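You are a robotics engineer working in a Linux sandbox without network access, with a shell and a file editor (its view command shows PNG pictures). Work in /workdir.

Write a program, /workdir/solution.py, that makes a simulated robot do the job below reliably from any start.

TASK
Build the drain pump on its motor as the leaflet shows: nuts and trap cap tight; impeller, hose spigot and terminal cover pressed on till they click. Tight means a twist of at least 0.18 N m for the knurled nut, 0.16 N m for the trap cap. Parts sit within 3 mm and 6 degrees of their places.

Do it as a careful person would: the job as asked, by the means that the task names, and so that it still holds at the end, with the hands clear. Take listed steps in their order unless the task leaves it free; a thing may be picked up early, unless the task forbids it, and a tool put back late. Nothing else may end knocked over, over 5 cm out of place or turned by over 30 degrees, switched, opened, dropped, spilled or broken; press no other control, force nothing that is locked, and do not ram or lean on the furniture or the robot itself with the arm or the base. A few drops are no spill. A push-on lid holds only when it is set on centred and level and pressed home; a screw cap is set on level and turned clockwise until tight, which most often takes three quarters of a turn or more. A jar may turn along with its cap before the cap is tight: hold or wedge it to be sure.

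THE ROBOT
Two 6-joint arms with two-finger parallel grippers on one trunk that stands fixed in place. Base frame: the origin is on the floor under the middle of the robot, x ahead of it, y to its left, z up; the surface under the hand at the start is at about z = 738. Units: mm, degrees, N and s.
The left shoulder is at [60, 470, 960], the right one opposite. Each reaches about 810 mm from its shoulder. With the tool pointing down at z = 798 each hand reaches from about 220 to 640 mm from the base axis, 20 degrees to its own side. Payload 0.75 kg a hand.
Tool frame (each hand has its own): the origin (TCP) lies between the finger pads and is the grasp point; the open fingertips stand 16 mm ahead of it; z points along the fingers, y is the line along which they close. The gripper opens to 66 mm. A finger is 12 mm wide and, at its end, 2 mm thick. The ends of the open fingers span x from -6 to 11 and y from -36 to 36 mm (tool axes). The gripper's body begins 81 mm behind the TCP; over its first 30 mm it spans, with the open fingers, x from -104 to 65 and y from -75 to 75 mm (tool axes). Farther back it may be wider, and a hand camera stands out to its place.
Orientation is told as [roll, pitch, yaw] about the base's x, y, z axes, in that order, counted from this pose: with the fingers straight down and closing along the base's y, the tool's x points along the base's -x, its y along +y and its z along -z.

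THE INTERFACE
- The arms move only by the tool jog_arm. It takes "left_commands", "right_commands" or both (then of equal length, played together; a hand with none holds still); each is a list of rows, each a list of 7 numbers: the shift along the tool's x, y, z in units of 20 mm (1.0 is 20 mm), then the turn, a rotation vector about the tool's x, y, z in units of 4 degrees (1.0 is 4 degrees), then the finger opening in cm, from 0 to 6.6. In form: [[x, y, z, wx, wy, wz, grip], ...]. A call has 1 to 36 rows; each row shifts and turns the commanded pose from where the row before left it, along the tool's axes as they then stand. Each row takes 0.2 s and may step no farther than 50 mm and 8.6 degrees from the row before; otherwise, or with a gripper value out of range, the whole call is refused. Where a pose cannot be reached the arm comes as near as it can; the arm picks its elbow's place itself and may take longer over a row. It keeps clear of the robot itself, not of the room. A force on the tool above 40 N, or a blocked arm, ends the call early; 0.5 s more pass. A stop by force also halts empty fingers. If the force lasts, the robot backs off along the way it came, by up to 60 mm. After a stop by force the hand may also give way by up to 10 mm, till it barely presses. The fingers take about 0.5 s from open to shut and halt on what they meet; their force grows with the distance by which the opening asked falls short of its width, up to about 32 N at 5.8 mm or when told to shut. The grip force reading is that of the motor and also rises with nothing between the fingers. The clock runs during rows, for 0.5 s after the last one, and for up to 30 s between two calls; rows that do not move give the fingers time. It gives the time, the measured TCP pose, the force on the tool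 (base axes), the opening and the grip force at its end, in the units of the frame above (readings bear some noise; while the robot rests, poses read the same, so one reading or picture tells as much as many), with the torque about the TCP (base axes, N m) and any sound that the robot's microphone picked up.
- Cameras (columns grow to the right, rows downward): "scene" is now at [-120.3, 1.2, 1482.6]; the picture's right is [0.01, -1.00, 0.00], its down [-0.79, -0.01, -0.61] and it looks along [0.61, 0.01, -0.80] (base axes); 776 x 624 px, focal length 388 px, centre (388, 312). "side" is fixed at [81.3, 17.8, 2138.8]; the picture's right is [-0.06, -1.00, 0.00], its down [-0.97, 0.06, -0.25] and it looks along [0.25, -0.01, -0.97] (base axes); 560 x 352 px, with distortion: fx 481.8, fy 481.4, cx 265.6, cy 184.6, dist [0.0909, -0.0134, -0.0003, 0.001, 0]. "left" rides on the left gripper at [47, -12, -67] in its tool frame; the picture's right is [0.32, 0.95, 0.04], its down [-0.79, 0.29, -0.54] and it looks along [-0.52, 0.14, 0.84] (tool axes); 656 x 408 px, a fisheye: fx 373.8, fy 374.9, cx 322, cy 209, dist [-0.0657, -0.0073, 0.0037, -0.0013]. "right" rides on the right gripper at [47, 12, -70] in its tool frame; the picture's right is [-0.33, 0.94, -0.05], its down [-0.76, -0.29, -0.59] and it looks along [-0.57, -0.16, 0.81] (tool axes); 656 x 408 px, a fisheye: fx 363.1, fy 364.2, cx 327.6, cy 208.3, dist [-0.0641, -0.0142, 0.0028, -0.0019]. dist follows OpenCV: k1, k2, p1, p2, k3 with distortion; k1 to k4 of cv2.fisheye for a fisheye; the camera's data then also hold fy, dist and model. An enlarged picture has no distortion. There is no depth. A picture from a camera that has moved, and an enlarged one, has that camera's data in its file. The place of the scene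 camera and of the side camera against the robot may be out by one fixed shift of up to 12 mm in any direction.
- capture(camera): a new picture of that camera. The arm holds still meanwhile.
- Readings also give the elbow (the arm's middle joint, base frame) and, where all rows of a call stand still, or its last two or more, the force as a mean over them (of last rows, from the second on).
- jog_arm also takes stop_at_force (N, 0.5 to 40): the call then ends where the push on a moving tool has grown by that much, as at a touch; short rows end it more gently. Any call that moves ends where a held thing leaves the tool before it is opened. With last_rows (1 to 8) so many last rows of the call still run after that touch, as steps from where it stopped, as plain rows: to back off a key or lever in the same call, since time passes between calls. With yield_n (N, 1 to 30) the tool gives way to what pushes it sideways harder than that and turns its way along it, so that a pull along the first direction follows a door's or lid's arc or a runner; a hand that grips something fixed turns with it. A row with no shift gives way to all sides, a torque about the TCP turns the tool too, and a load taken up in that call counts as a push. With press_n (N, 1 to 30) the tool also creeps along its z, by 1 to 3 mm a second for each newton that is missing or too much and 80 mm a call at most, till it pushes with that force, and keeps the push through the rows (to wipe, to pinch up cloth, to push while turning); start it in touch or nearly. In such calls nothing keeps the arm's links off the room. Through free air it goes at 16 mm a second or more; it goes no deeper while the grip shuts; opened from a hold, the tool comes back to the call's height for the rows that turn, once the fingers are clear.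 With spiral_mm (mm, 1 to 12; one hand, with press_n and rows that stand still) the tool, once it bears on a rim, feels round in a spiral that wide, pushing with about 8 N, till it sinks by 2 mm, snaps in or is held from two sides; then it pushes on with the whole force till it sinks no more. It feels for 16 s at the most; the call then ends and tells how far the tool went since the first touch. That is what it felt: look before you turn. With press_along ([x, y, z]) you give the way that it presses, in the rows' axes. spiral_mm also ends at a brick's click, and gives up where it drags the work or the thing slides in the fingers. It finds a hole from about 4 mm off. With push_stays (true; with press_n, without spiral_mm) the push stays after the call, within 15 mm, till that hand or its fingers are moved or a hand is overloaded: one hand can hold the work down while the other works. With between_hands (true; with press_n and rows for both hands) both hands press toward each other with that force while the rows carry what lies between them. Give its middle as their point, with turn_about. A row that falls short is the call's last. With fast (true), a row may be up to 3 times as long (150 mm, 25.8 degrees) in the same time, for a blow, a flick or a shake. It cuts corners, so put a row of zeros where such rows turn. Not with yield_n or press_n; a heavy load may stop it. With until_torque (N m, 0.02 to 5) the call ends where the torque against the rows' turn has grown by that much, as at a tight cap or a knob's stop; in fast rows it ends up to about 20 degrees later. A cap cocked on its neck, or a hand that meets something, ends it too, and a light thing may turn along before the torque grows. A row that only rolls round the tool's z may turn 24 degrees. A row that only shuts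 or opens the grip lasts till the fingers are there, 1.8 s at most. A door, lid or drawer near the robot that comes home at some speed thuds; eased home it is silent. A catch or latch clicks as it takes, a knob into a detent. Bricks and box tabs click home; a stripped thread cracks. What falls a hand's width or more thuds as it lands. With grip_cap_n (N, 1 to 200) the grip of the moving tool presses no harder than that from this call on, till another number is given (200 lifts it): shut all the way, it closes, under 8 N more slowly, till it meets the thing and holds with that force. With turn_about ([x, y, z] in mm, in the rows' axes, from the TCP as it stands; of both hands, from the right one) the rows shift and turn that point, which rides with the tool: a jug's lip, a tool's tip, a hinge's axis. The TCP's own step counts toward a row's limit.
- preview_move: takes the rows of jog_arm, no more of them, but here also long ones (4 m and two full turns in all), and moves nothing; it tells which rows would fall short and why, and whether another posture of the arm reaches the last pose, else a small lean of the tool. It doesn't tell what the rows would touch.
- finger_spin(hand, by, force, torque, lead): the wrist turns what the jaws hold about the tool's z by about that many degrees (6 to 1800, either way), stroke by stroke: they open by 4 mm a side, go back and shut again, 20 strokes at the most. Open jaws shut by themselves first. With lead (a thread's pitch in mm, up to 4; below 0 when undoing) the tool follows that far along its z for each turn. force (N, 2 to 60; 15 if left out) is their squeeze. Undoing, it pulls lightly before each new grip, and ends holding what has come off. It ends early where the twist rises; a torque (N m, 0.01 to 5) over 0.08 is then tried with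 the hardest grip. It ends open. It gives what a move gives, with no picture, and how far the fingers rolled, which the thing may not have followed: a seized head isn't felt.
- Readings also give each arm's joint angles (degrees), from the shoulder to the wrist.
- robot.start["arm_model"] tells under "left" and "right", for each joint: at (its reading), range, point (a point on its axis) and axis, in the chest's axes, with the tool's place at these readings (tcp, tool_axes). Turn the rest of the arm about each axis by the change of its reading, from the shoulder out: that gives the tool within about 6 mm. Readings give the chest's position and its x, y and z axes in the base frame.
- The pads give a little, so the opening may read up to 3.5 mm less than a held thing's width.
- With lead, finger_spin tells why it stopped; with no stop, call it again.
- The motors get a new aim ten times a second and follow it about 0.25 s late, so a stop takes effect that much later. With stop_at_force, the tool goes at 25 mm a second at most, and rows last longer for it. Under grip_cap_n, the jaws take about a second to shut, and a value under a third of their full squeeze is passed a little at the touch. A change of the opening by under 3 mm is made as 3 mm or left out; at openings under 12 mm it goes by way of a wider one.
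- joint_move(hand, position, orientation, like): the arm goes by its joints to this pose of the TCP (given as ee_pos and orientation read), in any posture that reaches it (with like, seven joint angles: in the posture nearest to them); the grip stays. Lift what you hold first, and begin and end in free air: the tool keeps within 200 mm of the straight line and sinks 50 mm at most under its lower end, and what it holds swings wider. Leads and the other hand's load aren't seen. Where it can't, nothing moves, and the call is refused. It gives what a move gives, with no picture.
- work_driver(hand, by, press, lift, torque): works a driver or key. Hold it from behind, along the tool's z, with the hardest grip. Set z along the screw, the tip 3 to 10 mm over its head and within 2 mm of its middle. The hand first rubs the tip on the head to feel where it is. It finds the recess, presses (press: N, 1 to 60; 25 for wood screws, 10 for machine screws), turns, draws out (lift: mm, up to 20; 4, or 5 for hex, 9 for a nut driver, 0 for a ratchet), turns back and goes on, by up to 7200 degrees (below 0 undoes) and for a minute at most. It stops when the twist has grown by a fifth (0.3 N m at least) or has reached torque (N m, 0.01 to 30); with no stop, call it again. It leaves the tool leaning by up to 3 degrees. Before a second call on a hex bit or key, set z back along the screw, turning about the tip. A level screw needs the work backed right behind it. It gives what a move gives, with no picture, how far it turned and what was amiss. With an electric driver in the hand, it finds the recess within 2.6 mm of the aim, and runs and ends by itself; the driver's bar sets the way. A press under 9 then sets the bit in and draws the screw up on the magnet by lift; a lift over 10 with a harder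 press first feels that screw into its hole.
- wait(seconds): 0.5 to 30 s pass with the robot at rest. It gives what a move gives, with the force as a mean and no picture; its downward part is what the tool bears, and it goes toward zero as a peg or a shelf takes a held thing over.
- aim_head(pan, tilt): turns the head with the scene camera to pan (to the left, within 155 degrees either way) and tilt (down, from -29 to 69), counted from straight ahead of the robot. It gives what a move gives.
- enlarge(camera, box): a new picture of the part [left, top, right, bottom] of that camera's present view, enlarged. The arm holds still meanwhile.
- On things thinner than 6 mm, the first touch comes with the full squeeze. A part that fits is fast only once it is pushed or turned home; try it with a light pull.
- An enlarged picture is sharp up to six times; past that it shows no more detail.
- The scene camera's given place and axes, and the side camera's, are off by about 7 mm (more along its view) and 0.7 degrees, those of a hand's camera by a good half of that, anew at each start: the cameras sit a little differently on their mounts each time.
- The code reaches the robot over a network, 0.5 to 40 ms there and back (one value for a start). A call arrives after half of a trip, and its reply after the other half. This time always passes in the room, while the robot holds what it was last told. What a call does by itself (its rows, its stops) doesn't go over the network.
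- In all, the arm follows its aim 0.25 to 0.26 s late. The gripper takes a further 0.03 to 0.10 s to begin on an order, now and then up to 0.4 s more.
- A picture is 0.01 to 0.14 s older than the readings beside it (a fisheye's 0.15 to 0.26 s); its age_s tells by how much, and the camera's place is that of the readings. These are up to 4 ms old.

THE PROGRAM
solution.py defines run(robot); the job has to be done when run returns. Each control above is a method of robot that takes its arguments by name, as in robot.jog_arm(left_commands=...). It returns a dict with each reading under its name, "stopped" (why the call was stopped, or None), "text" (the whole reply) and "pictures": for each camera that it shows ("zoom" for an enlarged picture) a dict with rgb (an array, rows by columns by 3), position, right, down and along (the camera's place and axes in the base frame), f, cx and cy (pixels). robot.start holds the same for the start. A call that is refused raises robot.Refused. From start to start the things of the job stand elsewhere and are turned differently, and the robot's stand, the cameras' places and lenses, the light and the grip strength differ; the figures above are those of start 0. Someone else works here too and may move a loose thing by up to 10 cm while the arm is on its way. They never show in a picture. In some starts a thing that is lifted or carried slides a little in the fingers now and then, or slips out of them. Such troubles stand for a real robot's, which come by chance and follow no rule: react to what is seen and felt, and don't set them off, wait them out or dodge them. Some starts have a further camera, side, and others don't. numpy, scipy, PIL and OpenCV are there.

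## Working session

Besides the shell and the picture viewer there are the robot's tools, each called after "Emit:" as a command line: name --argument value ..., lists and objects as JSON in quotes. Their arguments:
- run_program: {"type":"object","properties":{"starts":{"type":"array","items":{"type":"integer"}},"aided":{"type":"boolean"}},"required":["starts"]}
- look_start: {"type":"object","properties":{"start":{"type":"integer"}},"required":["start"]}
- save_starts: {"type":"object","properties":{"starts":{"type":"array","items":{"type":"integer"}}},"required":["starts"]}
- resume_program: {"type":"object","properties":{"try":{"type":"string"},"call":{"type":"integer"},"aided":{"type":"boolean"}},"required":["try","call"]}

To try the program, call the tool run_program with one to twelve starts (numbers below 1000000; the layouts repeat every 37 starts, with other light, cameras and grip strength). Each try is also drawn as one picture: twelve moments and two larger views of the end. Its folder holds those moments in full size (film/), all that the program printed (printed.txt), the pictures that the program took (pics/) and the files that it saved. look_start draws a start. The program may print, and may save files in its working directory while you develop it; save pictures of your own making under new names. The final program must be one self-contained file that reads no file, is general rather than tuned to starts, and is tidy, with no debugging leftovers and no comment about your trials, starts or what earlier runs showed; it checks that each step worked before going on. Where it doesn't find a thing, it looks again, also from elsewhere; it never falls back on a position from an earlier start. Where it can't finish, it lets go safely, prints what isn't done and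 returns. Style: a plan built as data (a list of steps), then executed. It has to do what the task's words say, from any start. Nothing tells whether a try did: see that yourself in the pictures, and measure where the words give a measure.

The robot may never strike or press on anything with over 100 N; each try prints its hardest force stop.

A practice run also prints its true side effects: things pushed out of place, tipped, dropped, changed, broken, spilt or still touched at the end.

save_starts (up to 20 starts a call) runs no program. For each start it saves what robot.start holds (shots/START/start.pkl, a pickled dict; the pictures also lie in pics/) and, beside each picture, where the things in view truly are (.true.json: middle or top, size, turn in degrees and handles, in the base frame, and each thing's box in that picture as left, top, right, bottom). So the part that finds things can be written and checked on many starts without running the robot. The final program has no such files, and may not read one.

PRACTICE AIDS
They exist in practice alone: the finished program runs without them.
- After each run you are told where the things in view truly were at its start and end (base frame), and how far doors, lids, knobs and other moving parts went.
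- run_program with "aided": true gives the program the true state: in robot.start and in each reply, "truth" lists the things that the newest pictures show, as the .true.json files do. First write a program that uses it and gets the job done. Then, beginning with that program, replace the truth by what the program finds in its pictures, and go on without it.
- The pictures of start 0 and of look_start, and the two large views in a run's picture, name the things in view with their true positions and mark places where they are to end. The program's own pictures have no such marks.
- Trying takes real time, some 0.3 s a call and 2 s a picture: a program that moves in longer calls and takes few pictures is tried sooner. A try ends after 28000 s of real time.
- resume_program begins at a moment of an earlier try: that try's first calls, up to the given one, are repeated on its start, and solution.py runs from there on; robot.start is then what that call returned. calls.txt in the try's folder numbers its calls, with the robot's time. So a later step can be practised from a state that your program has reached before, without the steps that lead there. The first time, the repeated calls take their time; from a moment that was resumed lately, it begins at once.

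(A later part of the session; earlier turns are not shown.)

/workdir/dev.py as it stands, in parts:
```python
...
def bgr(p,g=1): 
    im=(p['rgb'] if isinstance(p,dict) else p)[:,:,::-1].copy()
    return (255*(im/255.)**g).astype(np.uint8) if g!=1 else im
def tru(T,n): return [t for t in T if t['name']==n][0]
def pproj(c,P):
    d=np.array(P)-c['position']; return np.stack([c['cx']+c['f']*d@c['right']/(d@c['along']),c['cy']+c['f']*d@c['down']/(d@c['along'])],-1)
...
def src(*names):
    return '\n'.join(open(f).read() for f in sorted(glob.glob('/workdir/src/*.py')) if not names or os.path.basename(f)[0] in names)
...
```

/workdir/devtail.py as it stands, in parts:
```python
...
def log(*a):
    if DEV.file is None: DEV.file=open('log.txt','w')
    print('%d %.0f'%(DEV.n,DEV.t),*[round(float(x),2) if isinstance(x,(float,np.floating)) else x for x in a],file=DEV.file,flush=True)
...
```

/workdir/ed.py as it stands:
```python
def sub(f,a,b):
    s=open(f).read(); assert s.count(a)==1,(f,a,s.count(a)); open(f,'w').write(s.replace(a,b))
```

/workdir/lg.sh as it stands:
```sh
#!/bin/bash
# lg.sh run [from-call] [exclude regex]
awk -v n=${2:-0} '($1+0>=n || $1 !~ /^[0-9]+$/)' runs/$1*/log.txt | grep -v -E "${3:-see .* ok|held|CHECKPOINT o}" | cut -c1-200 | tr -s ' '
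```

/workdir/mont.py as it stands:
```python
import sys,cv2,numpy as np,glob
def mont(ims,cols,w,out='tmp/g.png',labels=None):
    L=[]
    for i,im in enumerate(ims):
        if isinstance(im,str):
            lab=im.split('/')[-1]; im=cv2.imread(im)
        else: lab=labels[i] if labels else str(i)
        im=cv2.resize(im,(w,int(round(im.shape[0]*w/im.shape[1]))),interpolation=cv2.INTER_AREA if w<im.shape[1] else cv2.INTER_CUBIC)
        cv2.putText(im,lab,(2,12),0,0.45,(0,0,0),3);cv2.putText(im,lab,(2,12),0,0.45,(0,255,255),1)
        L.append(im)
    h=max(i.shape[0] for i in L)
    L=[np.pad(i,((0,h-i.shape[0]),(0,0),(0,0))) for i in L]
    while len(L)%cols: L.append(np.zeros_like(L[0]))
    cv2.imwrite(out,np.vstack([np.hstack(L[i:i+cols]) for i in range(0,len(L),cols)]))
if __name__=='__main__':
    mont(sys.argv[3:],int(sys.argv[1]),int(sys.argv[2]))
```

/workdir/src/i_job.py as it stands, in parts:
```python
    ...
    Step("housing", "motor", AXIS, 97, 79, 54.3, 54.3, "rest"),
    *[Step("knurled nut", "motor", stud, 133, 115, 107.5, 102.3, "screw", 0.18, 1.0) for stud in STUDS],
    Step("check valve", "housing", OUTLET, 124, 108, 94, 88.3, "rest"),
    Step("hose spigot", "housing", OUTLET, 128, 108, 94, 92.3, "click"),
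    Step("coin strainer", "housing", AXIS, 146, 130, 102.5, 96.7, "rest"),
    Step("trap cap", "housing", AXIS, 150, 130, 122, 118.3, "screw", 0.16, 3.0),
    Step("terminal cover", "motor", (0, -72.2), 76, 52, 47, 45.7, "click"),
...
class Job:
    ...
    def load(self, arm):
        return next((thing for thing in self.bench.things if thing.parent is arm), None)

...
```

Emit:
resume_program --try "034_start17" --call 230 --aided true

```text
start 17: the program ran to its end; ended at 1246 s after 692 calls; force stops 0; side effects: none; picture: runs/037_start17/film.png
truly, at the start (base frame, mm): pump motor middle [297.0, 35.0, 808.0], turned 173.0 degrees; magnet rotor middle [524.0, 354.0, 782.0], turned 84.0 degrees; shaft seal middle [433.0, -96.0, 757.0]; gasket ring middle [337.0, 461.0, 753.0]; pump housing middle [409.0, 236.0, 788.0], turned -98.0 degrees; check valve middle [440.0, -11.0, 763.0], turned -73.0 degrees; coin strainer middle [252.0, -145.0, 770.0], turned 173.0 degrees; impeller middle [424.0, -330.0, 761.0], turned -103.0 degrees; knurled nut middle [307.0, 361.0, 758.0], turned -4.0 degrees; knurled nut middle [246.0, 462.0, 758.0], turned 44.0 degrees; knurled nut middle [231.0, -268.0, 758.0], turned 77.0 degrees; hose spigot middle [439.0, -212.0, 766.0], turned -125.0 degrees; trap cap middle [537.0, -256.0, 764.0], turned 62.0 degrees; terminal cover middle [559.0, -148.0, 760.0], turned -122.0 degrees; rotor block middle [285.0, 219.0, 780.0], turned 94.0 degrees
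truly, at the end (base frame, mm): pump motor middle [292.0, 29.0, 808.0], turned 173.0 degrees; shaft seal middle [293.0, 17.0, 808.0]; pump housing middle [284.0, 5.0, 844.0], turned 173.0 degrees; check valve middle [232.0, -6.0, 857.0], turned -124.0 degrees; coin strainer middle [291.0, 17.0, 874.0], turned -157.0 degrees; impeller middle [291.0, 17.0, 832.0], turned -117.0 degrees; knurled nut middle [284.0, -45.0, 862.0], turned -40.0 degrees; knurled nut middle [345.0, 46.0, 862.0], turned -7.0 degrees; knurled nut middle [245.0, 57.0, 862.0], turned 127.0 degrees; hose spigot middle [232.0, -6.0, 870.0], turned -43.0 degrees; trap cap middle [291.0, 17.0, 885.0], turned 135.0 degrees; terminal cover middle [299.0, 90.0, 807.0], turned 172.0 degrees; rotor block middle [285.0, 219.0, 780.0], turned 94.0 degrees; leaflet middle [716.0, 52.0, 892.0], turned -87.0 degrees
```

```bash
cd /workdir && ./lg.sh 037 0 "see .* ok|held|CHECKPOINT o|settle|regrip" | cut -c1-170
```

```text
329 475 twist -118.62 0.09 [ 0.03 0.92 12.8 ]
330 476 twist -115.1 0.09 [ 0.06 0.9 12.82]
331 476 twist -111.53 0.12 [ 0.04 0.9 12.71]
332 477 twist -108.41 0.17 [ 0.16 0.82 12.72]
333 478 twist -104.94 0.2 [ 0.16 0.72 12.71]
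334 478 twist -101.5 0.18 [ 0.17 0.81 12.63]
335 479 twist -98.34 0.24 [ 0.27 0.81 12.63]
336 480 twist -94.68 0.28 [ 0.28 0.85 12.33]
342 486 seated [0.18 0.32 0.78] [-0.21 0.05]
342 486 seated [0.04 0.13 0.06] [-0.1 0.02]
343 486 TRUTH knurled nut [ 0.9 60.2 110. ] foot [102.2 117.8] tilt 0 yaw -41.0 motor [297.0, 35.0, 808.0] 173.0
343 486 CHECKPOINT 6 call 343
343 486 pick knurled nut right (0, 105, Grip(height=12.5, width=25, wall=0))
351 506 at [0.83 0.33 0.08]
352 507 width 24.0 25.65 22.7
368 532 lowered [-0.31 -0.71 12.31] 6.81
369 533 lowered [-0.52 -0.64 12.31] 6.8
370 534 lowered [-0.21 0.56 5.71] 0.37
458 645 twist 62.54 0.07 [ 0.89 0.05 14.22]
459 646 twist 66.11 0.14 [ 0.9 0.05 14.22]
460 646 twist 69.6 0.15 [ 0.98 -0.03 14.22]
461 647 twist 72.8 0.17 [ 0.99 -0.12 14.22]
462 648 twist 76.13 0.23 [ 1.02 -0.13 14.23]
463 648 twist 79.56 0.2 [ 1.02 -0.21 14.23]
464 649 twist 82.85 0.25 [ 1.03 -0.34 14.13]
465 650 twist 86.19 0.3 [ 1.03 -0.42 14.13]
471 656 seated [ 0.23 -0.05 0.8 ] [-0.41 0.12]
471 656 seated [0.04 0.11 0.06] [-0.17 0.06]
472 656 TRUTH knurled nut [ 0.5 59.9 110. ] foot [102.2 117.8] tilt 0 yaw -39.0 motor [292.0, 32.0, 808.0] 175.0
472 656 TRUTH knurled nut [ 48.9 -34.6 110. ] foot [102.2 117.8] tilt 0 yaw 128.0 motor [292.0, 32.0, 808.0] 175.0
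472 656 CHECKPOINT 7 call 472
472 656 hop knurled nut [246. 462. 757.63] [394. 460. 749.43] [0. 0. 1.] (-40, 0, Grip(height=12.5, width=25, wall=0))
472 656 pick knurled nut left (-40, 315, Grip(height=12.5, width=25, wall=0))
481 674 at [ 0.32 -0.27 0.1 ]
482 676 width 24.2 25.63 22.5
491 686 pick knurled nut left (0, 315, Grip(height=12.5, width=25, wall=0))
497 694 at [0.1 0.33 0.27]
498 696 width 24.0 25.63 22.8
514 724 lowered [-0.35 -0.94 6.51] 1.15
584 810 twist -27.34 0.06 [-0.15 0.06 13.07]
588 813 twist 18.34 0.08 [-0.13 -0.02 12.98]
589 814 twist 22.02 0.06 [-0.12 -0.03 12.98]
600 821 twist 159.4 0.06 [-0.03 -0.02 12.48]
615 836 twist -77.52 0.25 [-0.59 0.02 12.18]
616 836 twist -73.6 0.3 [-0.58 0.02 12.18]
622 843 seated [0.25 0.36 1.06] [0.02 0.01]
622 843 seated [-0.02 0.15 0.07] [-0.02 0.07]
623 843 TRUTH knurled nut [ -0.5 59.8 110. ] foot [102.2 117.8] tilt 0 yaw -39.0 motor [293.0, 33.0, 808.0] 175.0
623 843 TRUTH knurled nut [-48.9 -34.4 110. ] foot [102.2 117.8] tilt 0 yaw -5.0 motor [293.0, 33.0, 808.0] 175.0
623 843 TRUTH knurled nut [ 48.9 -34.6 110. ] foot [102.2 117.8] tilt 0 yaw 128.0 motor [293.0, 33.0, 808.0] 175.0
623 843 CHECKPOINT 8 call 623
623 843 hop check valve [440. -11. 762.82] [454. -80. 749.5] [0. 0. 1.] (15, 45, Grip(height=16, width=18, wall=0))
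623 843 pick check valve right (15, 135, Grip(height=16, width=18, wall=0))
631 860 at [1.03 0.53 0.8 ]
632 862 width 17.6 18.45 9.9
641 872 pick check valve right (0, 150, Grip(height=22, width=18, wall=0))
648 882 at [ 0.61 0.3 -0.66]
649 884 width 17.8 18.45 9.7
658 897 lowered [ 0.11 -0.46 6.16] 0.31
664 904 seated [-0.17 -0.27 2.85] [0.98 0.17]
664 904 seated [-1.32 -0.28 0.15] [0.16 0.13]
665 904 TRUTH check valve [ 54.2 27.4 105.2] foot [ 92.5 117.8] tilt 0 yaw -124.0 motor [293.0, 33.0, 808.0] 175.0
665 904 CHECKPOINT 9 call 665
665 904 hop hose spigot [ 438.96 -212.04 766.37] [ 399.62 -109.62 766.34] [ 0.71 -0.71 0. ] (90, 0, Grip(height=21, width=33, wall=0))
665 904 pick hose spigot right (90, 0, Grip(height=21, width=33, wall=0))
671 914 at [-0.25 -0.12 -1.48]
672 915 width 32.6 33.82 33.0
681 928 hop hose spigot [ 419.8 -127.56 766.34] [ 406. -152. 749.45] [0. 0. 1.] (-40, 270, Grip(height=21, width=33, wall=0))
681 928 pick hose spigot right (-40, 180, Grip(height=21, width=33, wall=0))
689 945 at [-0.55 -1.36 -0.37]
690 946 width 32.6 33.81 33.1
699 963 pick hose spigot right (0, 315, Grip(height=40, width=22, wall=0))
708 980 at [ 1.61 -0.3 -0.97]
709 981 width 21.1 22.54 33.3
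721 999 lowered [ 0.12 -0.87 2.08] 0.33
722 1000 push 4 [ 0.11 -0.78 1.08] [3.3, 6.0, 13.8]
723 1001 ! jog_arm {'heard': 'snap'}
723 1001 push 7 [ 0.18 0.88 -0.13] [-2.5, -7.9, 14.0]
729 1007 seated [0.06 0.08 0.57] [-0.07 0.11]
729 1007 seated [-0.01 -0.06 0.04] [-0.05 0.09]
730 1007 TRUTH hose spigot [ 54.1 28.4 117.8] foot [ 92.5 144.1] tilt 0 yaw -42.0 motor [293.0, 33.0, 808.0] 175.0
730 1007 CHECKPOINT 10 call 730
730 1007 pick coin strainer right (0, 180, Grip(height=36, width=37, wall=0))
737 1019 at [ 0.68 0.33 -0.65]
738 1021 width 37.4 37.9 10.2
750 1040 lowered [-0.46 -1.36 6.46] 0.51
756 1047 seated [ 0.21 -0.85 4.59] [ 0.75 -0.5 ]
756 1047 seated [-1.32 -0.84 0.41] [ 0.3 -0.18]
757 1047 TRUTH coin strainer [ 0. -1.7 121.7] foot [102.2 142.2] tilt 0 yaw -155.0 motor [293.0, 33.0, 808.0] 175.0
757 1047 CHECKPOINT 11 call 757
757 1047 pick trap cap right (0, 0, Grip(height=16, width=56, wall=0))
763 1057 at [-0.1 0.17 0.34]
764 1058 width 56.3 57.33 22.6
782 1087 lowered [-0.61 -0.13 6.87] 3.01
783 1088 lowered [-0.73 -0.2 6.77] 2.92
784 1089 lowered [-0.62 -0.2 6.38] 2.53
786 1090 twist 52.75 0.07 [ 0.63 0.33 21.07]
813 1115 twist -49.07 0.07 [ 0.23 1.66 23.99]
853 1151 twist 7.36 0.27 [-0.14 0.61 17.65]
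854 1151 twist 10.87 0.28 [-0.14 0.63 17.66]
860 1158 seated [-0.13 -0.02 0.83] [-1.97 -0.61]
860 1158 seated [-0.13 -0.15 0.1 ] [-0.4 -0.37]
861 1158 TRUTH trap cap [ -0.5 -0.8 132.4] foot [117.8 147. ] tilt 0 yaw 135.0 motor [292.0, 29.0, 808.0] 173.0
861 1158 CHECKPOINT 12 call 861
861 1158 hop terminal cover [ 559. -148. 759.68] [430. 52. 749.45] [0. 0. 1.] (52, 90, Grip(height=12, width=22, wall=0))
861 1158 pick terminal cover right (52, 180, Grip(height=12, width=22, wall=0))
868 1172 at [ 0.77 -0.04 0.64]
869 1173 width 21.8 22.52 22.5
878 1185 hop terminal cover [431.4 53.48 759.68] [430. 184. 749.3] [0. 0. 1.] (0, 315, Grip(height=12, width=22, wall=0))
878 1185 pick terminal cover left (0, 90, Grip(height=12, width=22, wall=0))
885 1200 at [-0. 0.69 -0.22]
886 1202 width 36.1 36.85 22.9
895 1214 pick terminal cover left (20, 90, Grip(height=14, width=22, wall=0))
901 1221 at [ 0.26 -0.37 0.34]
902 1223 width 36.3 36.85 22.3
912 1236 lowered [-0.58 0.48 1.87] 0.52
913 1237 push 4 [-0.42 0.38 1.35] [1.2, -3.1, 10.4]
914 1238 push 7 [0.44 0.17 1.01] [-3.4, -1.8, 13.5]
915 1239 ! jog_arm {'heard': 'snap'}
915 1239 push 10 [0.06 0.11 0.35] [2.6, -11.3, 18.8]
921 1245 seated [-0.1 0.53 0.64] [-0.24 0.7 ]
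921 1245 seated [-0.1 0.81 0.1 ] [-0.11 0.42]
922 1245 TRUTH terminal cover [ 0.5 -72.3 56.5] foot [46.7 66.2] tilt 0 yaw 172.0 motor [292.0, 29.0, 808.0] 173.0
922 1245 CHECKPOINT 13 call 922
```

View /workdir/runs/037_start17/film.png

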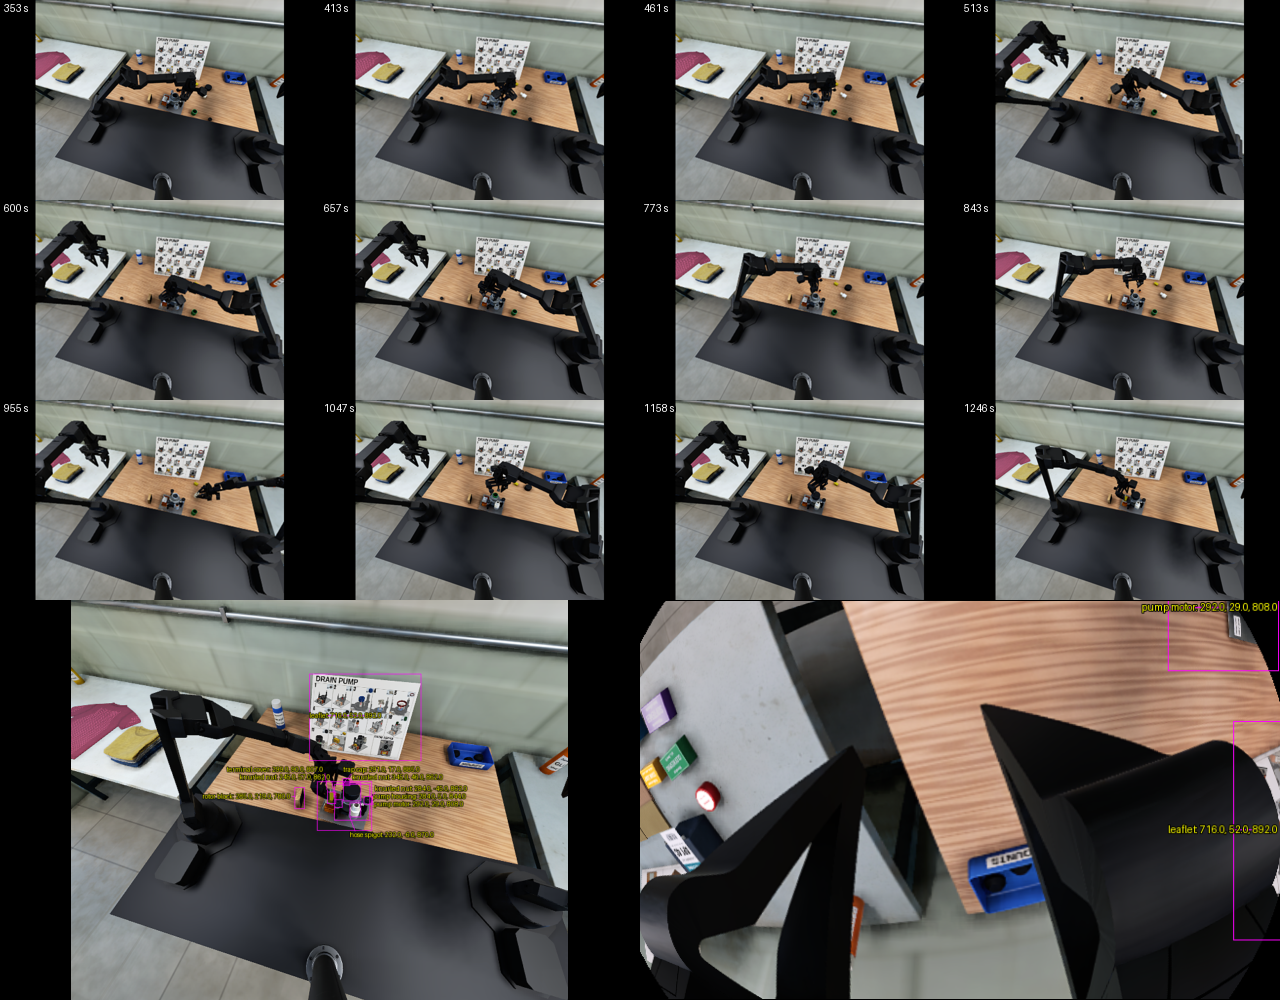

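```bash
cd /workdir && ./lg.sh 037 756 "held|CHECKPOINT o|see .* (housing|motor) ok" | awk '$1<862' | cut -c1-150; ls runs/037*/film; du -sh runs/037*
```

```text
756 1047 see 104 coin strainer ok 0.64 335 [ 0.1 -1.1 5.6 -1. -0.6 -0. ]
756 1047 seated [ 0.21 -0.85 4.59] [ 0.75 -0.5 ]
756 1047 see 104 coin strainer ok 0.64 336 [ 0.1 -1.1 5.5 -1. -0.5 0. ]
756 1047 seated [-1.32 -0.84 0.41] [ 0.3 -0.18]
757 1047 TRUTH coin strainer [ 0. -1.7 121.7] foot [102.2 142.2] tilt 0 yaw -155.0 motor [293.0, 33.0, 808.0] 175.0
757 1047 CHECKPOINT 11 call 757
757 1047 pick trap cap right (0, 0, Grip(height=16, width=56, wall=0))
761 1053 see 105 trap cap ok 0.63 606 [0.1 1.3 0. 0.1 0. 0. ]
762 1055 settle 1 [ 0.64 0.22 -0.46] [ 0.05 -0.01 -0.07 -0.1 0.05 0.12]
763 1057 at [-0.1 0.17 0.34]
764 1058 width 56.3 57.33 22.6
768 1065 see 106 trap cap ok 0.67 298 [ 0. -0. -0.2 0.1 0.1 -0. ]
769 1067 settle 1 [ 0.6 -0.87 0.24] [ 0.12 -0.04 0.14 -0.09 -0.1 0.29]
771 1068 see 107 trap cap ok 0.68 298 [ 0. -0. -0. -0. 0. -0.]
781 1085 settle 8 [-0.63 -0.67 3.79] [ 0.09 -0.24 -0.08 -0.08 -0.11 0.29]
782 1087 lowered [-0.61 -0.13 6.87] 3.01
783 1088 lowered [-0.73 -0.2 6.77] 2.92
784 1089 lowered [-0.62 -0.2 6.38] 2.53
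786 1090 twist 52.75 0.07 [ 0.63 0.33 21.07]
799 1100 see 108 trap cap ok 0.67 356 [-0.3 -0.2 1. 0.1 -0.1 0. ]
799 1100 regrip [-0.24 -0.15 6.05] [0.09 0.17] [-0.58 -1.78 2.26]
802 1105 see 109 trap cap ok 0.6 363 [-0.4 0.1 0.2 0. 0.1 0. ]
802 1105 regrip [-0.3 0.01 5.83] [0.03 0.18] [-0.44 -1.82 2.25]
803 1106 settle 0 [-0.02 0.33 1.77] [ 0.09 -0.24 -0.08 -0.08 -0.11 0.29]
813 1115 twist -49.07 0.07 [ 0.23 1.66 23.99]
833 1129 see 110 trap cap ok 0.68 351 [-0.1 -0.3 -3.3 -0.2 0.1 0. ]
833 1129 regrip [-0.32 -0.13 2.27] [-0.07 0.04] [-0.49 -1.08 -3.84]
836 1134 see 111 trap cap ok 0.66 352 [-0.4 0.1 0.3 0.2 0.2 0. ]
836 1134 regrip [-0.36 -0.02 2.15] [-0.15 0.13] [-1.26 -1.06 -4.8 ]
839 1139 settle 2 [0.33 0.79 2.51] [ 0.12 -0.11 0.21 -0.18 -0.16 0.26]
853 1151 twist 7.36 0.27 [-0.14 0.61 17.65]
854 1151 twist 10.87 0.28 [-0.14 0.63 17.66]
860 1158 see 112 trap cap ok 0.6 349 [-0.1 -0. 0.8 -0.9 1.9 -0. ]
860 1158 seated [-0.13 -0.02 0.83] [-1.97 -0.61]
860 1158 see 112 trap cap ok 0.61 352 [ 0. -0.1 0.6 -0.8 0.5 -0. ]
860 1158 seated [-0.13 -0.15 0.1 ] [-0.4 -0.37]
861 1158 TRUTH trap cap [ -0.5 -0.8 132.4] foot [117.8 147. ] tilt 0 yaw 135.0 motor [292.0, 29.0, 808.0] 173.0
861 1158 CHECKPOINT 12 call 861
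861 1158 hop terminal cover [ 559. -148. 759.68] [430. 52. 749.45] [0. 0. 1.] (52, 90, Grip(height=12, width=22, wall=0))
861 1158 pick terminal cover right (52, 180, Grip(height=12, width=22, wall=0))
00_353s.png
01_413s.png
02_461s.png
03_513s.png
04_600s.png
05_657s.png
06_773s.png
07_843s.png
08_955s.png
09_1047s.png
10_1158s.png
11_1246s.png
91M	runs/037_start17
```

```bash
cd /workdir && grep -E "see .*(housing)" runs/027*/log.txt | head -3;  grep -E "see .*(valve|strainer)" runs/037*/log.txt; ls runs/027*/pics | head -40 | tr '\n' ' '; ls runs/037*/pics | tail -50 | tr '\n' ' '
```

```text
164 252   see 29 housing ok 0.57 1149 [-0.6 -0.4  0.6 -0.   0.1 -0.6]
172 266   see 30 housing ok 0.64 1108 [-0.1  0.1  0.  -0.   0.   0. ]
183 282   see 31 housing ok 0.64 1110 [-0. -0.  0. -0.  0. -0.]
628 855   see 87 check valve ok 0.65 298 [-0.1  0.2 -0.2 -0.1 -0.1  0. ]
636 866   see 88 check valve ok 0.65 224 [-0.3  0.4 -0.3  0.2 -0.1 -0. ]
645 877   see 89 check valve ok 0.68 285 [-1.4  1.4  0.1 -0.2 -0.1  0. ]
653 890   see 90 check valve ok 0.58 106 [-0.2  0.4 -0.3 -0.3 -0.9 -0. ]
656 893   see 91 check valve ok 0.62 101 [-0.1  0.  -0.3 -0.2  0.1 -0. ]
664 904   see 92 check valve ok 0.64 147 [-0.1 -0.3  3.8 -0.9 -0.8 -0. ]
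664 904   see 92 check valve ok 0.63 148 [-0.2 -0.2  3.7 -0.6 -0.7 -0. ]
734 1014   see 101 coin strainer ok 0.61 672 [ 0.1  0.1 -0.6  0.1 -0.1 -0. ]
742 1027   see 102 coin strainer ok 0.72 306 [ 0.3  0.1 -0.6  0.1 -0.4  0. ]
745 1030   see 103 coin strainer ok 0.72 316 [ 0.  -0.1 -0.1 -0.2 -0.1  0. ]
756 1047   see 104 coin strainer ok 0.64 335 [ 0.1 -1.1  5.6 -1.  -0.6 -0. ]
756 1047   see 104 coin strainer ok 0.64 336 [ 0.1 -1.1  5.5 -1.  -0.5  0. ]
089_scene.json 089_scene.png 095_zoom.json 095_zoom.png 103_zoom.json 103_zoom.png 108_zoom.json 108_zoom.png 117_zoom.json 117_zoom.png 118_scene.json 118_scene.png 122_zoom.json 122_zoom.png 133_zoom.json 133_zoom.png 136_zoom.json 136_zoom.png 153_zoom.json 153_zoom.png 154_scene.json 154_scene.png 159_zoom.json 159_zoom.png 170_zoom.json 170_zoom.png 173_zoom.json 173_zoom.png 188_zoom.json 188_zoom.png 189_scene.json 189_scene.png 193_zoom.json 193_zoom.png 202_zoom.json 202_zoom.png 214_zoom.json 214_zoom.png 229_zoom.json 229_zoom.png 788_zoom.json 788_zoom.png 789_scene.json 789_scene.png 793_zoom.json 793_zoom.png 801_zoom.json 801_zoom.png 804_zoom.json 804_zoom.png 815_zoom.json 815_zoom.png 816_scene.json 816_scene.png 820_zoom.json 820_zoom.png 827_zoom.json 827_zoom.png 830_zoom.json 830_zoom.png 858_zoom.json 858_zoom.png 862_zoom.json 862_zoom.png 893_zoom.json 893_zoom.png 896_zoom.json 896_zoom.png 920_zoom.json 920_zoom.png 921_scene.json 921_scene.png 925_zoom.json 925_zoom.png 933_zoom.json 933_zoom.png 943_zoom.json 943_zoom.png 950_zoom.json 950_zoom.png 959_zoom.json 959_zoom.png 967_zoom.json 967_zoom.png 970_zoom.json 970_zoom.png 982_zoom.json 982_zoom.png 983_scene.json 983_scene.png 
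```

```bash
cd /workdir && python - <<'E'
import cv2,numpy as np
from mont import mont
g=lambda f:(255*(cv2.imread(f)/255.)**.65).astype(np.uint8)
R='runs/037_start17/'
mont([g('runs/027_start17/pics/159_zoom.png'),'runs/027_start17/v/029.jpg',R+'v/092.jpg',R+'v/104.jpg',R+'v/112.jpg',g(R+'pics/982_zoom.png')],3,480)
E
```

```text
(no output)
```

View /workdir/tmp/g.png

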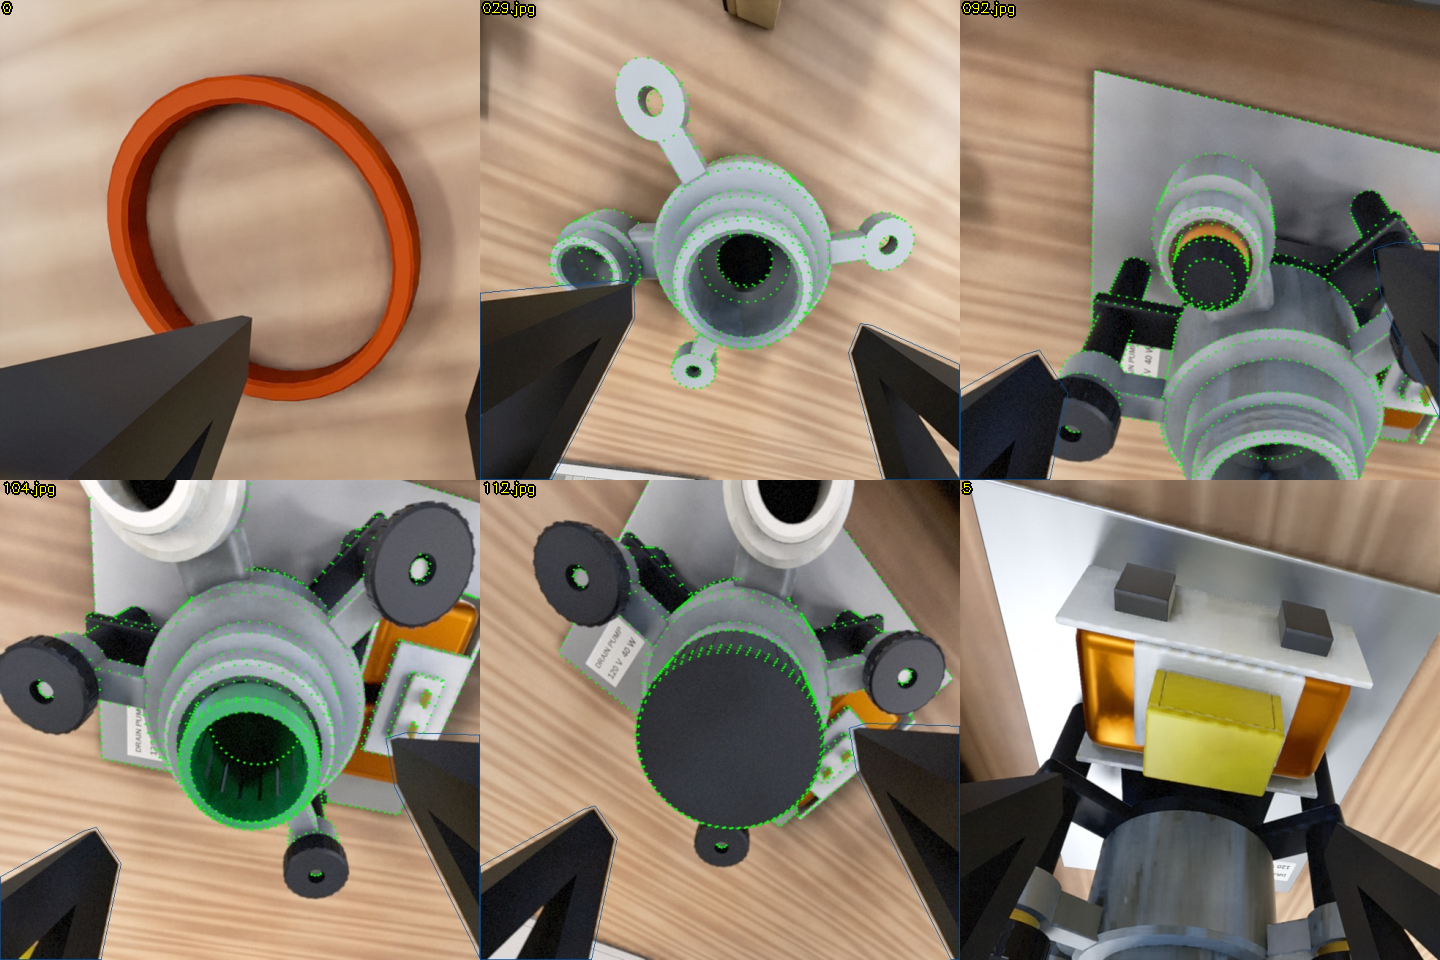

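```bash
cd /workdir
python - <<'E'
from ed import sub
f='src/i_job.py'
sub(f,'OUTLET, 124, 108, 94, 88.3','OUTLET, 124, 108, 93.5, 92.3')
sub(f,'146, 130, 102.5, 96.7','146, 130, 103.3, 102.3')
sub(f,'150, 130, 122, 118.3, "screw", 0.16, 3.0','150, 130, 124.3, 118.3, "screw", 0.16, 4.0')
sub(f,'133, 115, 107.5, 102.3','133, 115, 108.3, 102.3')
from dev import *
D=load(0)
print([(k, {a:(type(b).__name__) for a,b in d.items()}) for k,d in enumerate(D)][:3], len(D))
print([(d.get('tag') or d.get('name'), round(d['pic']['f'])) for d in D if 'pic' in d])
ims=[]
for s in (0,1,2,3,4,5,7,9):
    D=load(s); p=[d for d in D if 'pic' in d][0]['pic']; ims.append(bgr(p)[90:420,30:750])
mont(ims,2,720)
E
```

```text
[(0, {'tag': 'str', 'pic': 'dict', 'truth': 'list', 'rd': 'NoneType'}), (1, {'tag': 'str', 'pic': 'dict', 'truth': 'list', 'rd': 'NoneType'}), (2, {'tag': 'str', 'pic': 'dict', 'truth': 'list', 'rd': 'NoneType'})] 17
[('scene', 388), ('tile', 1304), ('tile', 1545), ('tile', 1545), ('tile', 1304), ('tile', 1628), ('tile', 1895), ('tile', 1895), ('tile', 1637), ('pump motor', 2329), ('pump housing', 2329), ('hose spigot', 2329), ('leaf', 1205), ('right', 363), ('rightzoom', 502), ('right', 363), ('rightzoom', 504)]
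```

View /workdir/tmp/g.png

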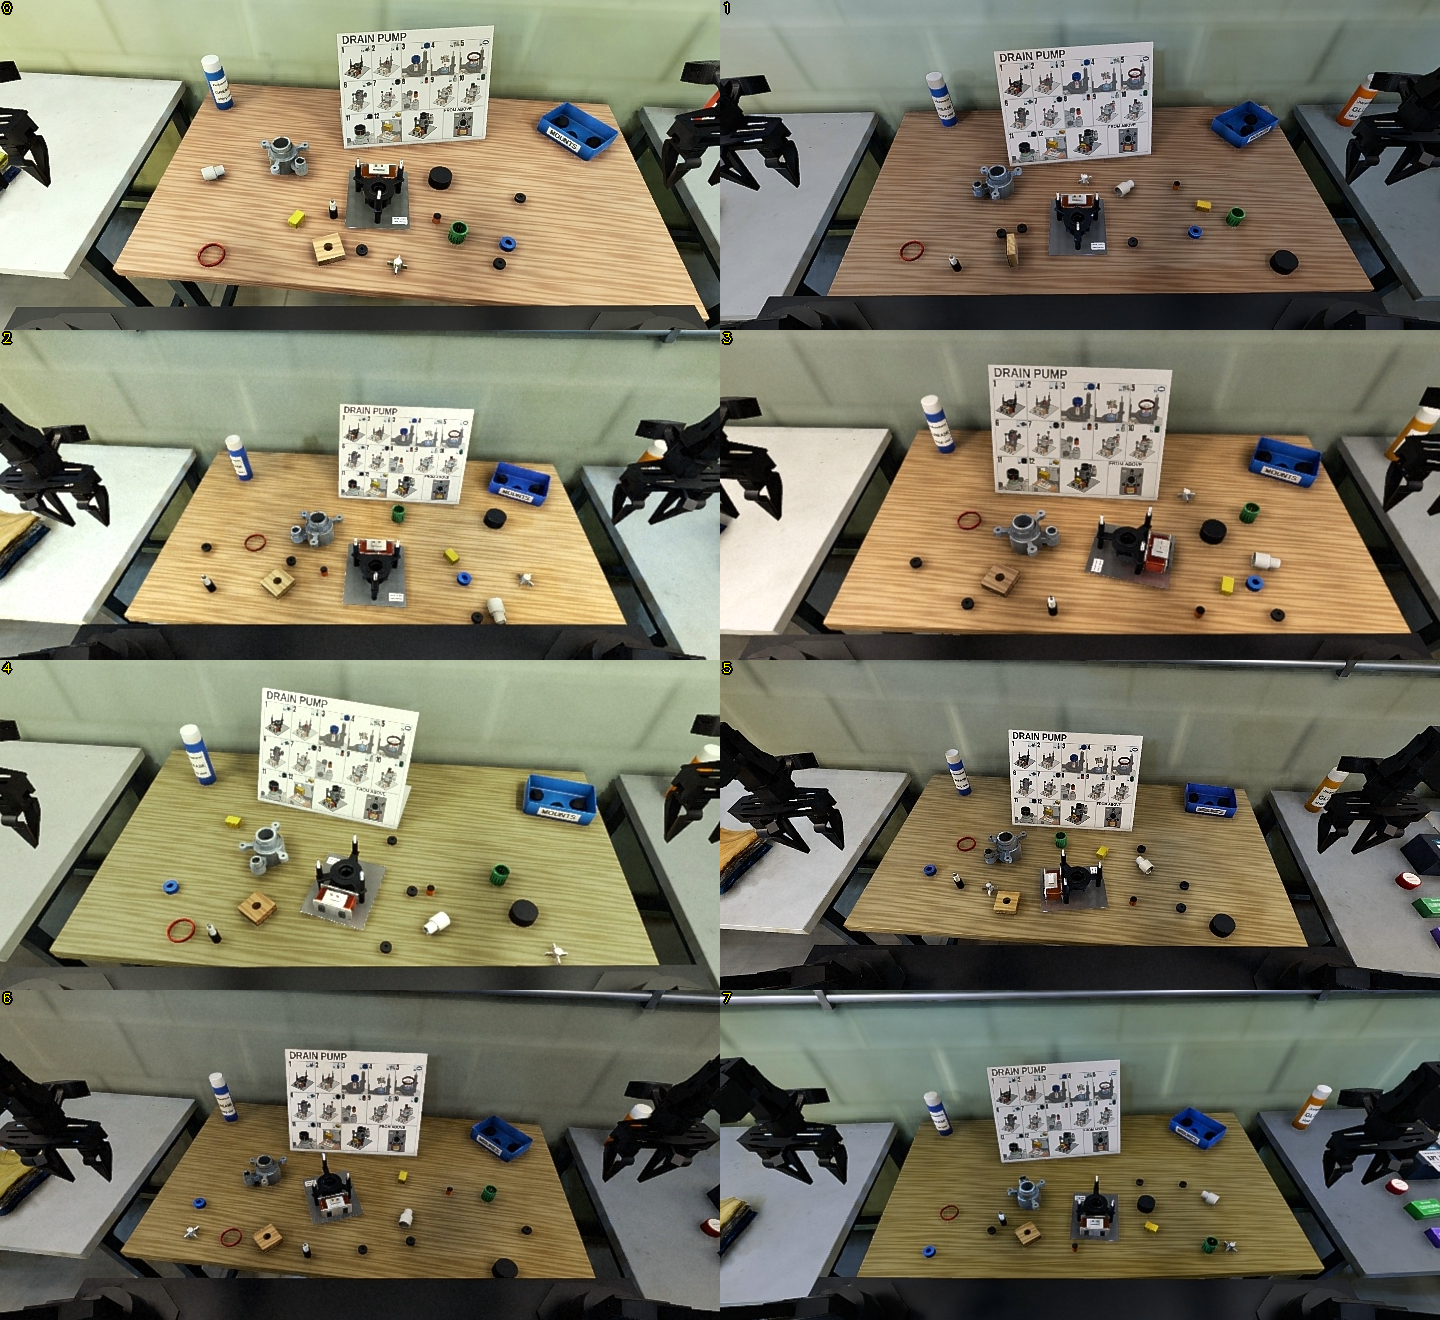

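```bash
cd /workdir && cat > s1.py <<'E'
from dev import *
exec(src(*'abc'))
import json
def top(s):
    D=load(s); T={}
    for d in D:
        for t in d.get('truth') or []: T[t['name'],tuple(t['centre'])]=t
    T=list(T.values()); z=tru(T,'pump motor')['foot_top_z'][0]
    xs,ys=np.mgrid[900:180:-1,750:-750:-1]; P=np.dstack([xs,ys,0*xs+z]).astype(float); out=np.zeros((*xs.shape,3),np.uint8)
    for d in D:
        if d['tag'] in('scene','tile'):
            uv=(pproj(d['pic'],P)-.5).astype(np.float32); cv2.remap(d['pic']['rgb'],uv,None,cv2.INTER_LINEAR,dst=out,borderMode=cv2.BORDER_TRANSPARENT)
    return out,T,D[0]['pic'],z
if __name__=='__main__':
    rows=[]
    for s in (0,1,2,3,4,5,7,9):
        im,T,c,z=top(s); row=[]
        for n in ['magnet rotor','shaft seal','gasket ring','check valve','coin strainer','impeller','knurled nut','hose spigot','trap cap','terminal cover','rotor block','pump housing']:
            p=np.array(tru(T,n)['centre']); e=np.array(c['position']); p=e+(p-e)*(z-e[2])/(p[2]-e[2])
            row.append(cv2.getRectSubPix(im,(110,110),(750-p[1],900-p[0]))[:,:,::-1])
        rows.append(np.hstack(row))
    cv2.imwrite('tmp/g.png',np.vstack(rows))
    tl={}
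    for s in range(20):
        for f in glob.glob(f'shots/{s}/pics/*.true.json')+glob.glob(f'shots/{s}/*.true.json'):
            J=json.load(open(f)); J=J if isinstance(J,list) else J['things']
            for t in J: tl.setdefault(t['name'],set()).add(t.get('tilt'))
    print(tl)
E
python s1.py
```

```text
{'pump motor': {0}, 'magnet rotor': {0}, 'shaft seal': {None}, 'gasket ring': {None}, 'pump housing': {0}, 'check valve': {0}, 'coin strainer': {0}, 'impeller': {0}, 'knurled nut': {0}, 'hose spigot': {90}, 'trap cap': {0}, 'terminal cover': {0}, 'rotor block': {0, 90}, 'leaflet': {0}, 'rubber mount': {0}}
```

View /workdir/tmp/g.png

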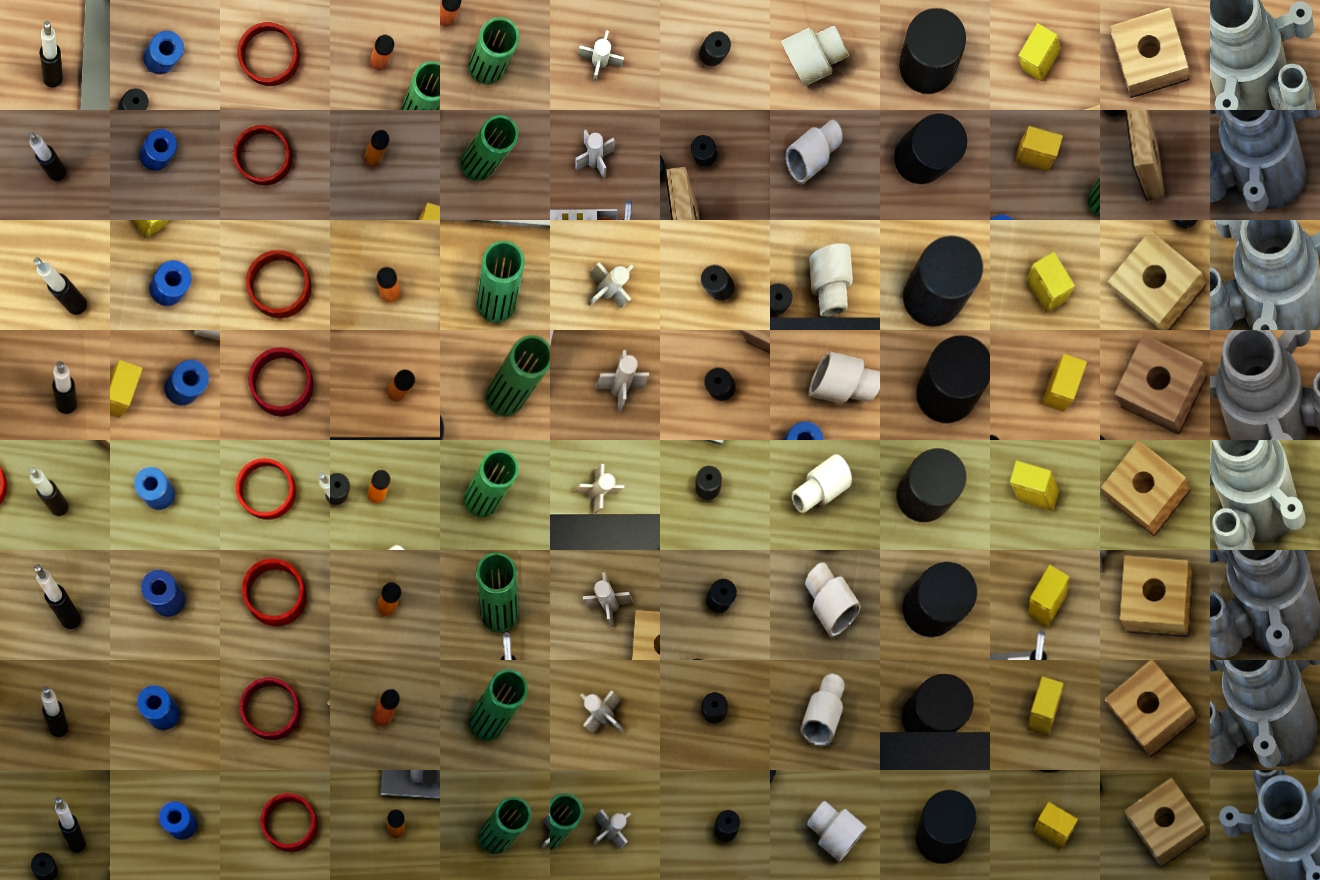

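```bash
cd /workdir && cat > s2.py <<'E'
from s1 import *
WOOD,BLACK,PALE,BLUE,GREEN,RED,YELLOW,UNSEEN=range(8)
def colours(rgb,table):
    r,g,b=np.log(cv2.GaussianBlur(rgb.astype(np.float32),(0,0),0.8)+8).transpose(2,0,1)
    redness,yellowness,light=r-g,(r+g)/2-b,np.maximum(r,g)
    wood=[np.median(c[table]) for c in (redness,yellowness)]
    plain=(table&(np.abs(redness-wood[0])<0.12)&(np.abs(yellowness-wood[1])<0.2)).astype(np.float32)
    light=light-(cv2.blur(light*plain,(201,201))+0.01*np.median(light[table]))/(cv2.blur(plain,(201,201))+0.01)
    print(np.round(wood,2))
    return np.select([(b-r>0.5)&(b-g>0.22),(redness<-0.27)&(g-b>0.12),redness>max(0.5,wood[0]+0.27),(light<-0.75)&(yellowness<0.75*wood[1])|(light<-1.3),
        yellowness<0.5*wood[1],(yellowness>wood[1]+0.5)&(light>-0.5)],[BLUE,GREEN,RED,BLACK,PALE,YELLOW],WOOD).astype(np.uint8)
PAL=np.array([(90,130,160),(0,0,0),(235,235,235),(255,60,0),(0,170,0),(0,0,255),(0,240,255),(120,0,120)],np.uint8)
if __name__=='__main__':
    L=[]
    for s in (0,1,2,3,4,5,7,9):
        im,T,c,z=top(s); t=np.zeros(im.shape[:2],bool); t[200:660,200:-200]=1
        L.append(PAL[colours(im,t)])
    mont(L,2,750)
E
python s2.py
```

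```text
[0.17 0.38]
[0.21 0.31]
[0.15 0.46]
[0.26 0.53]
[0.03 0.46]
[0.15 0.44]
[0.19 0.58]
[0.12 0.57]
```

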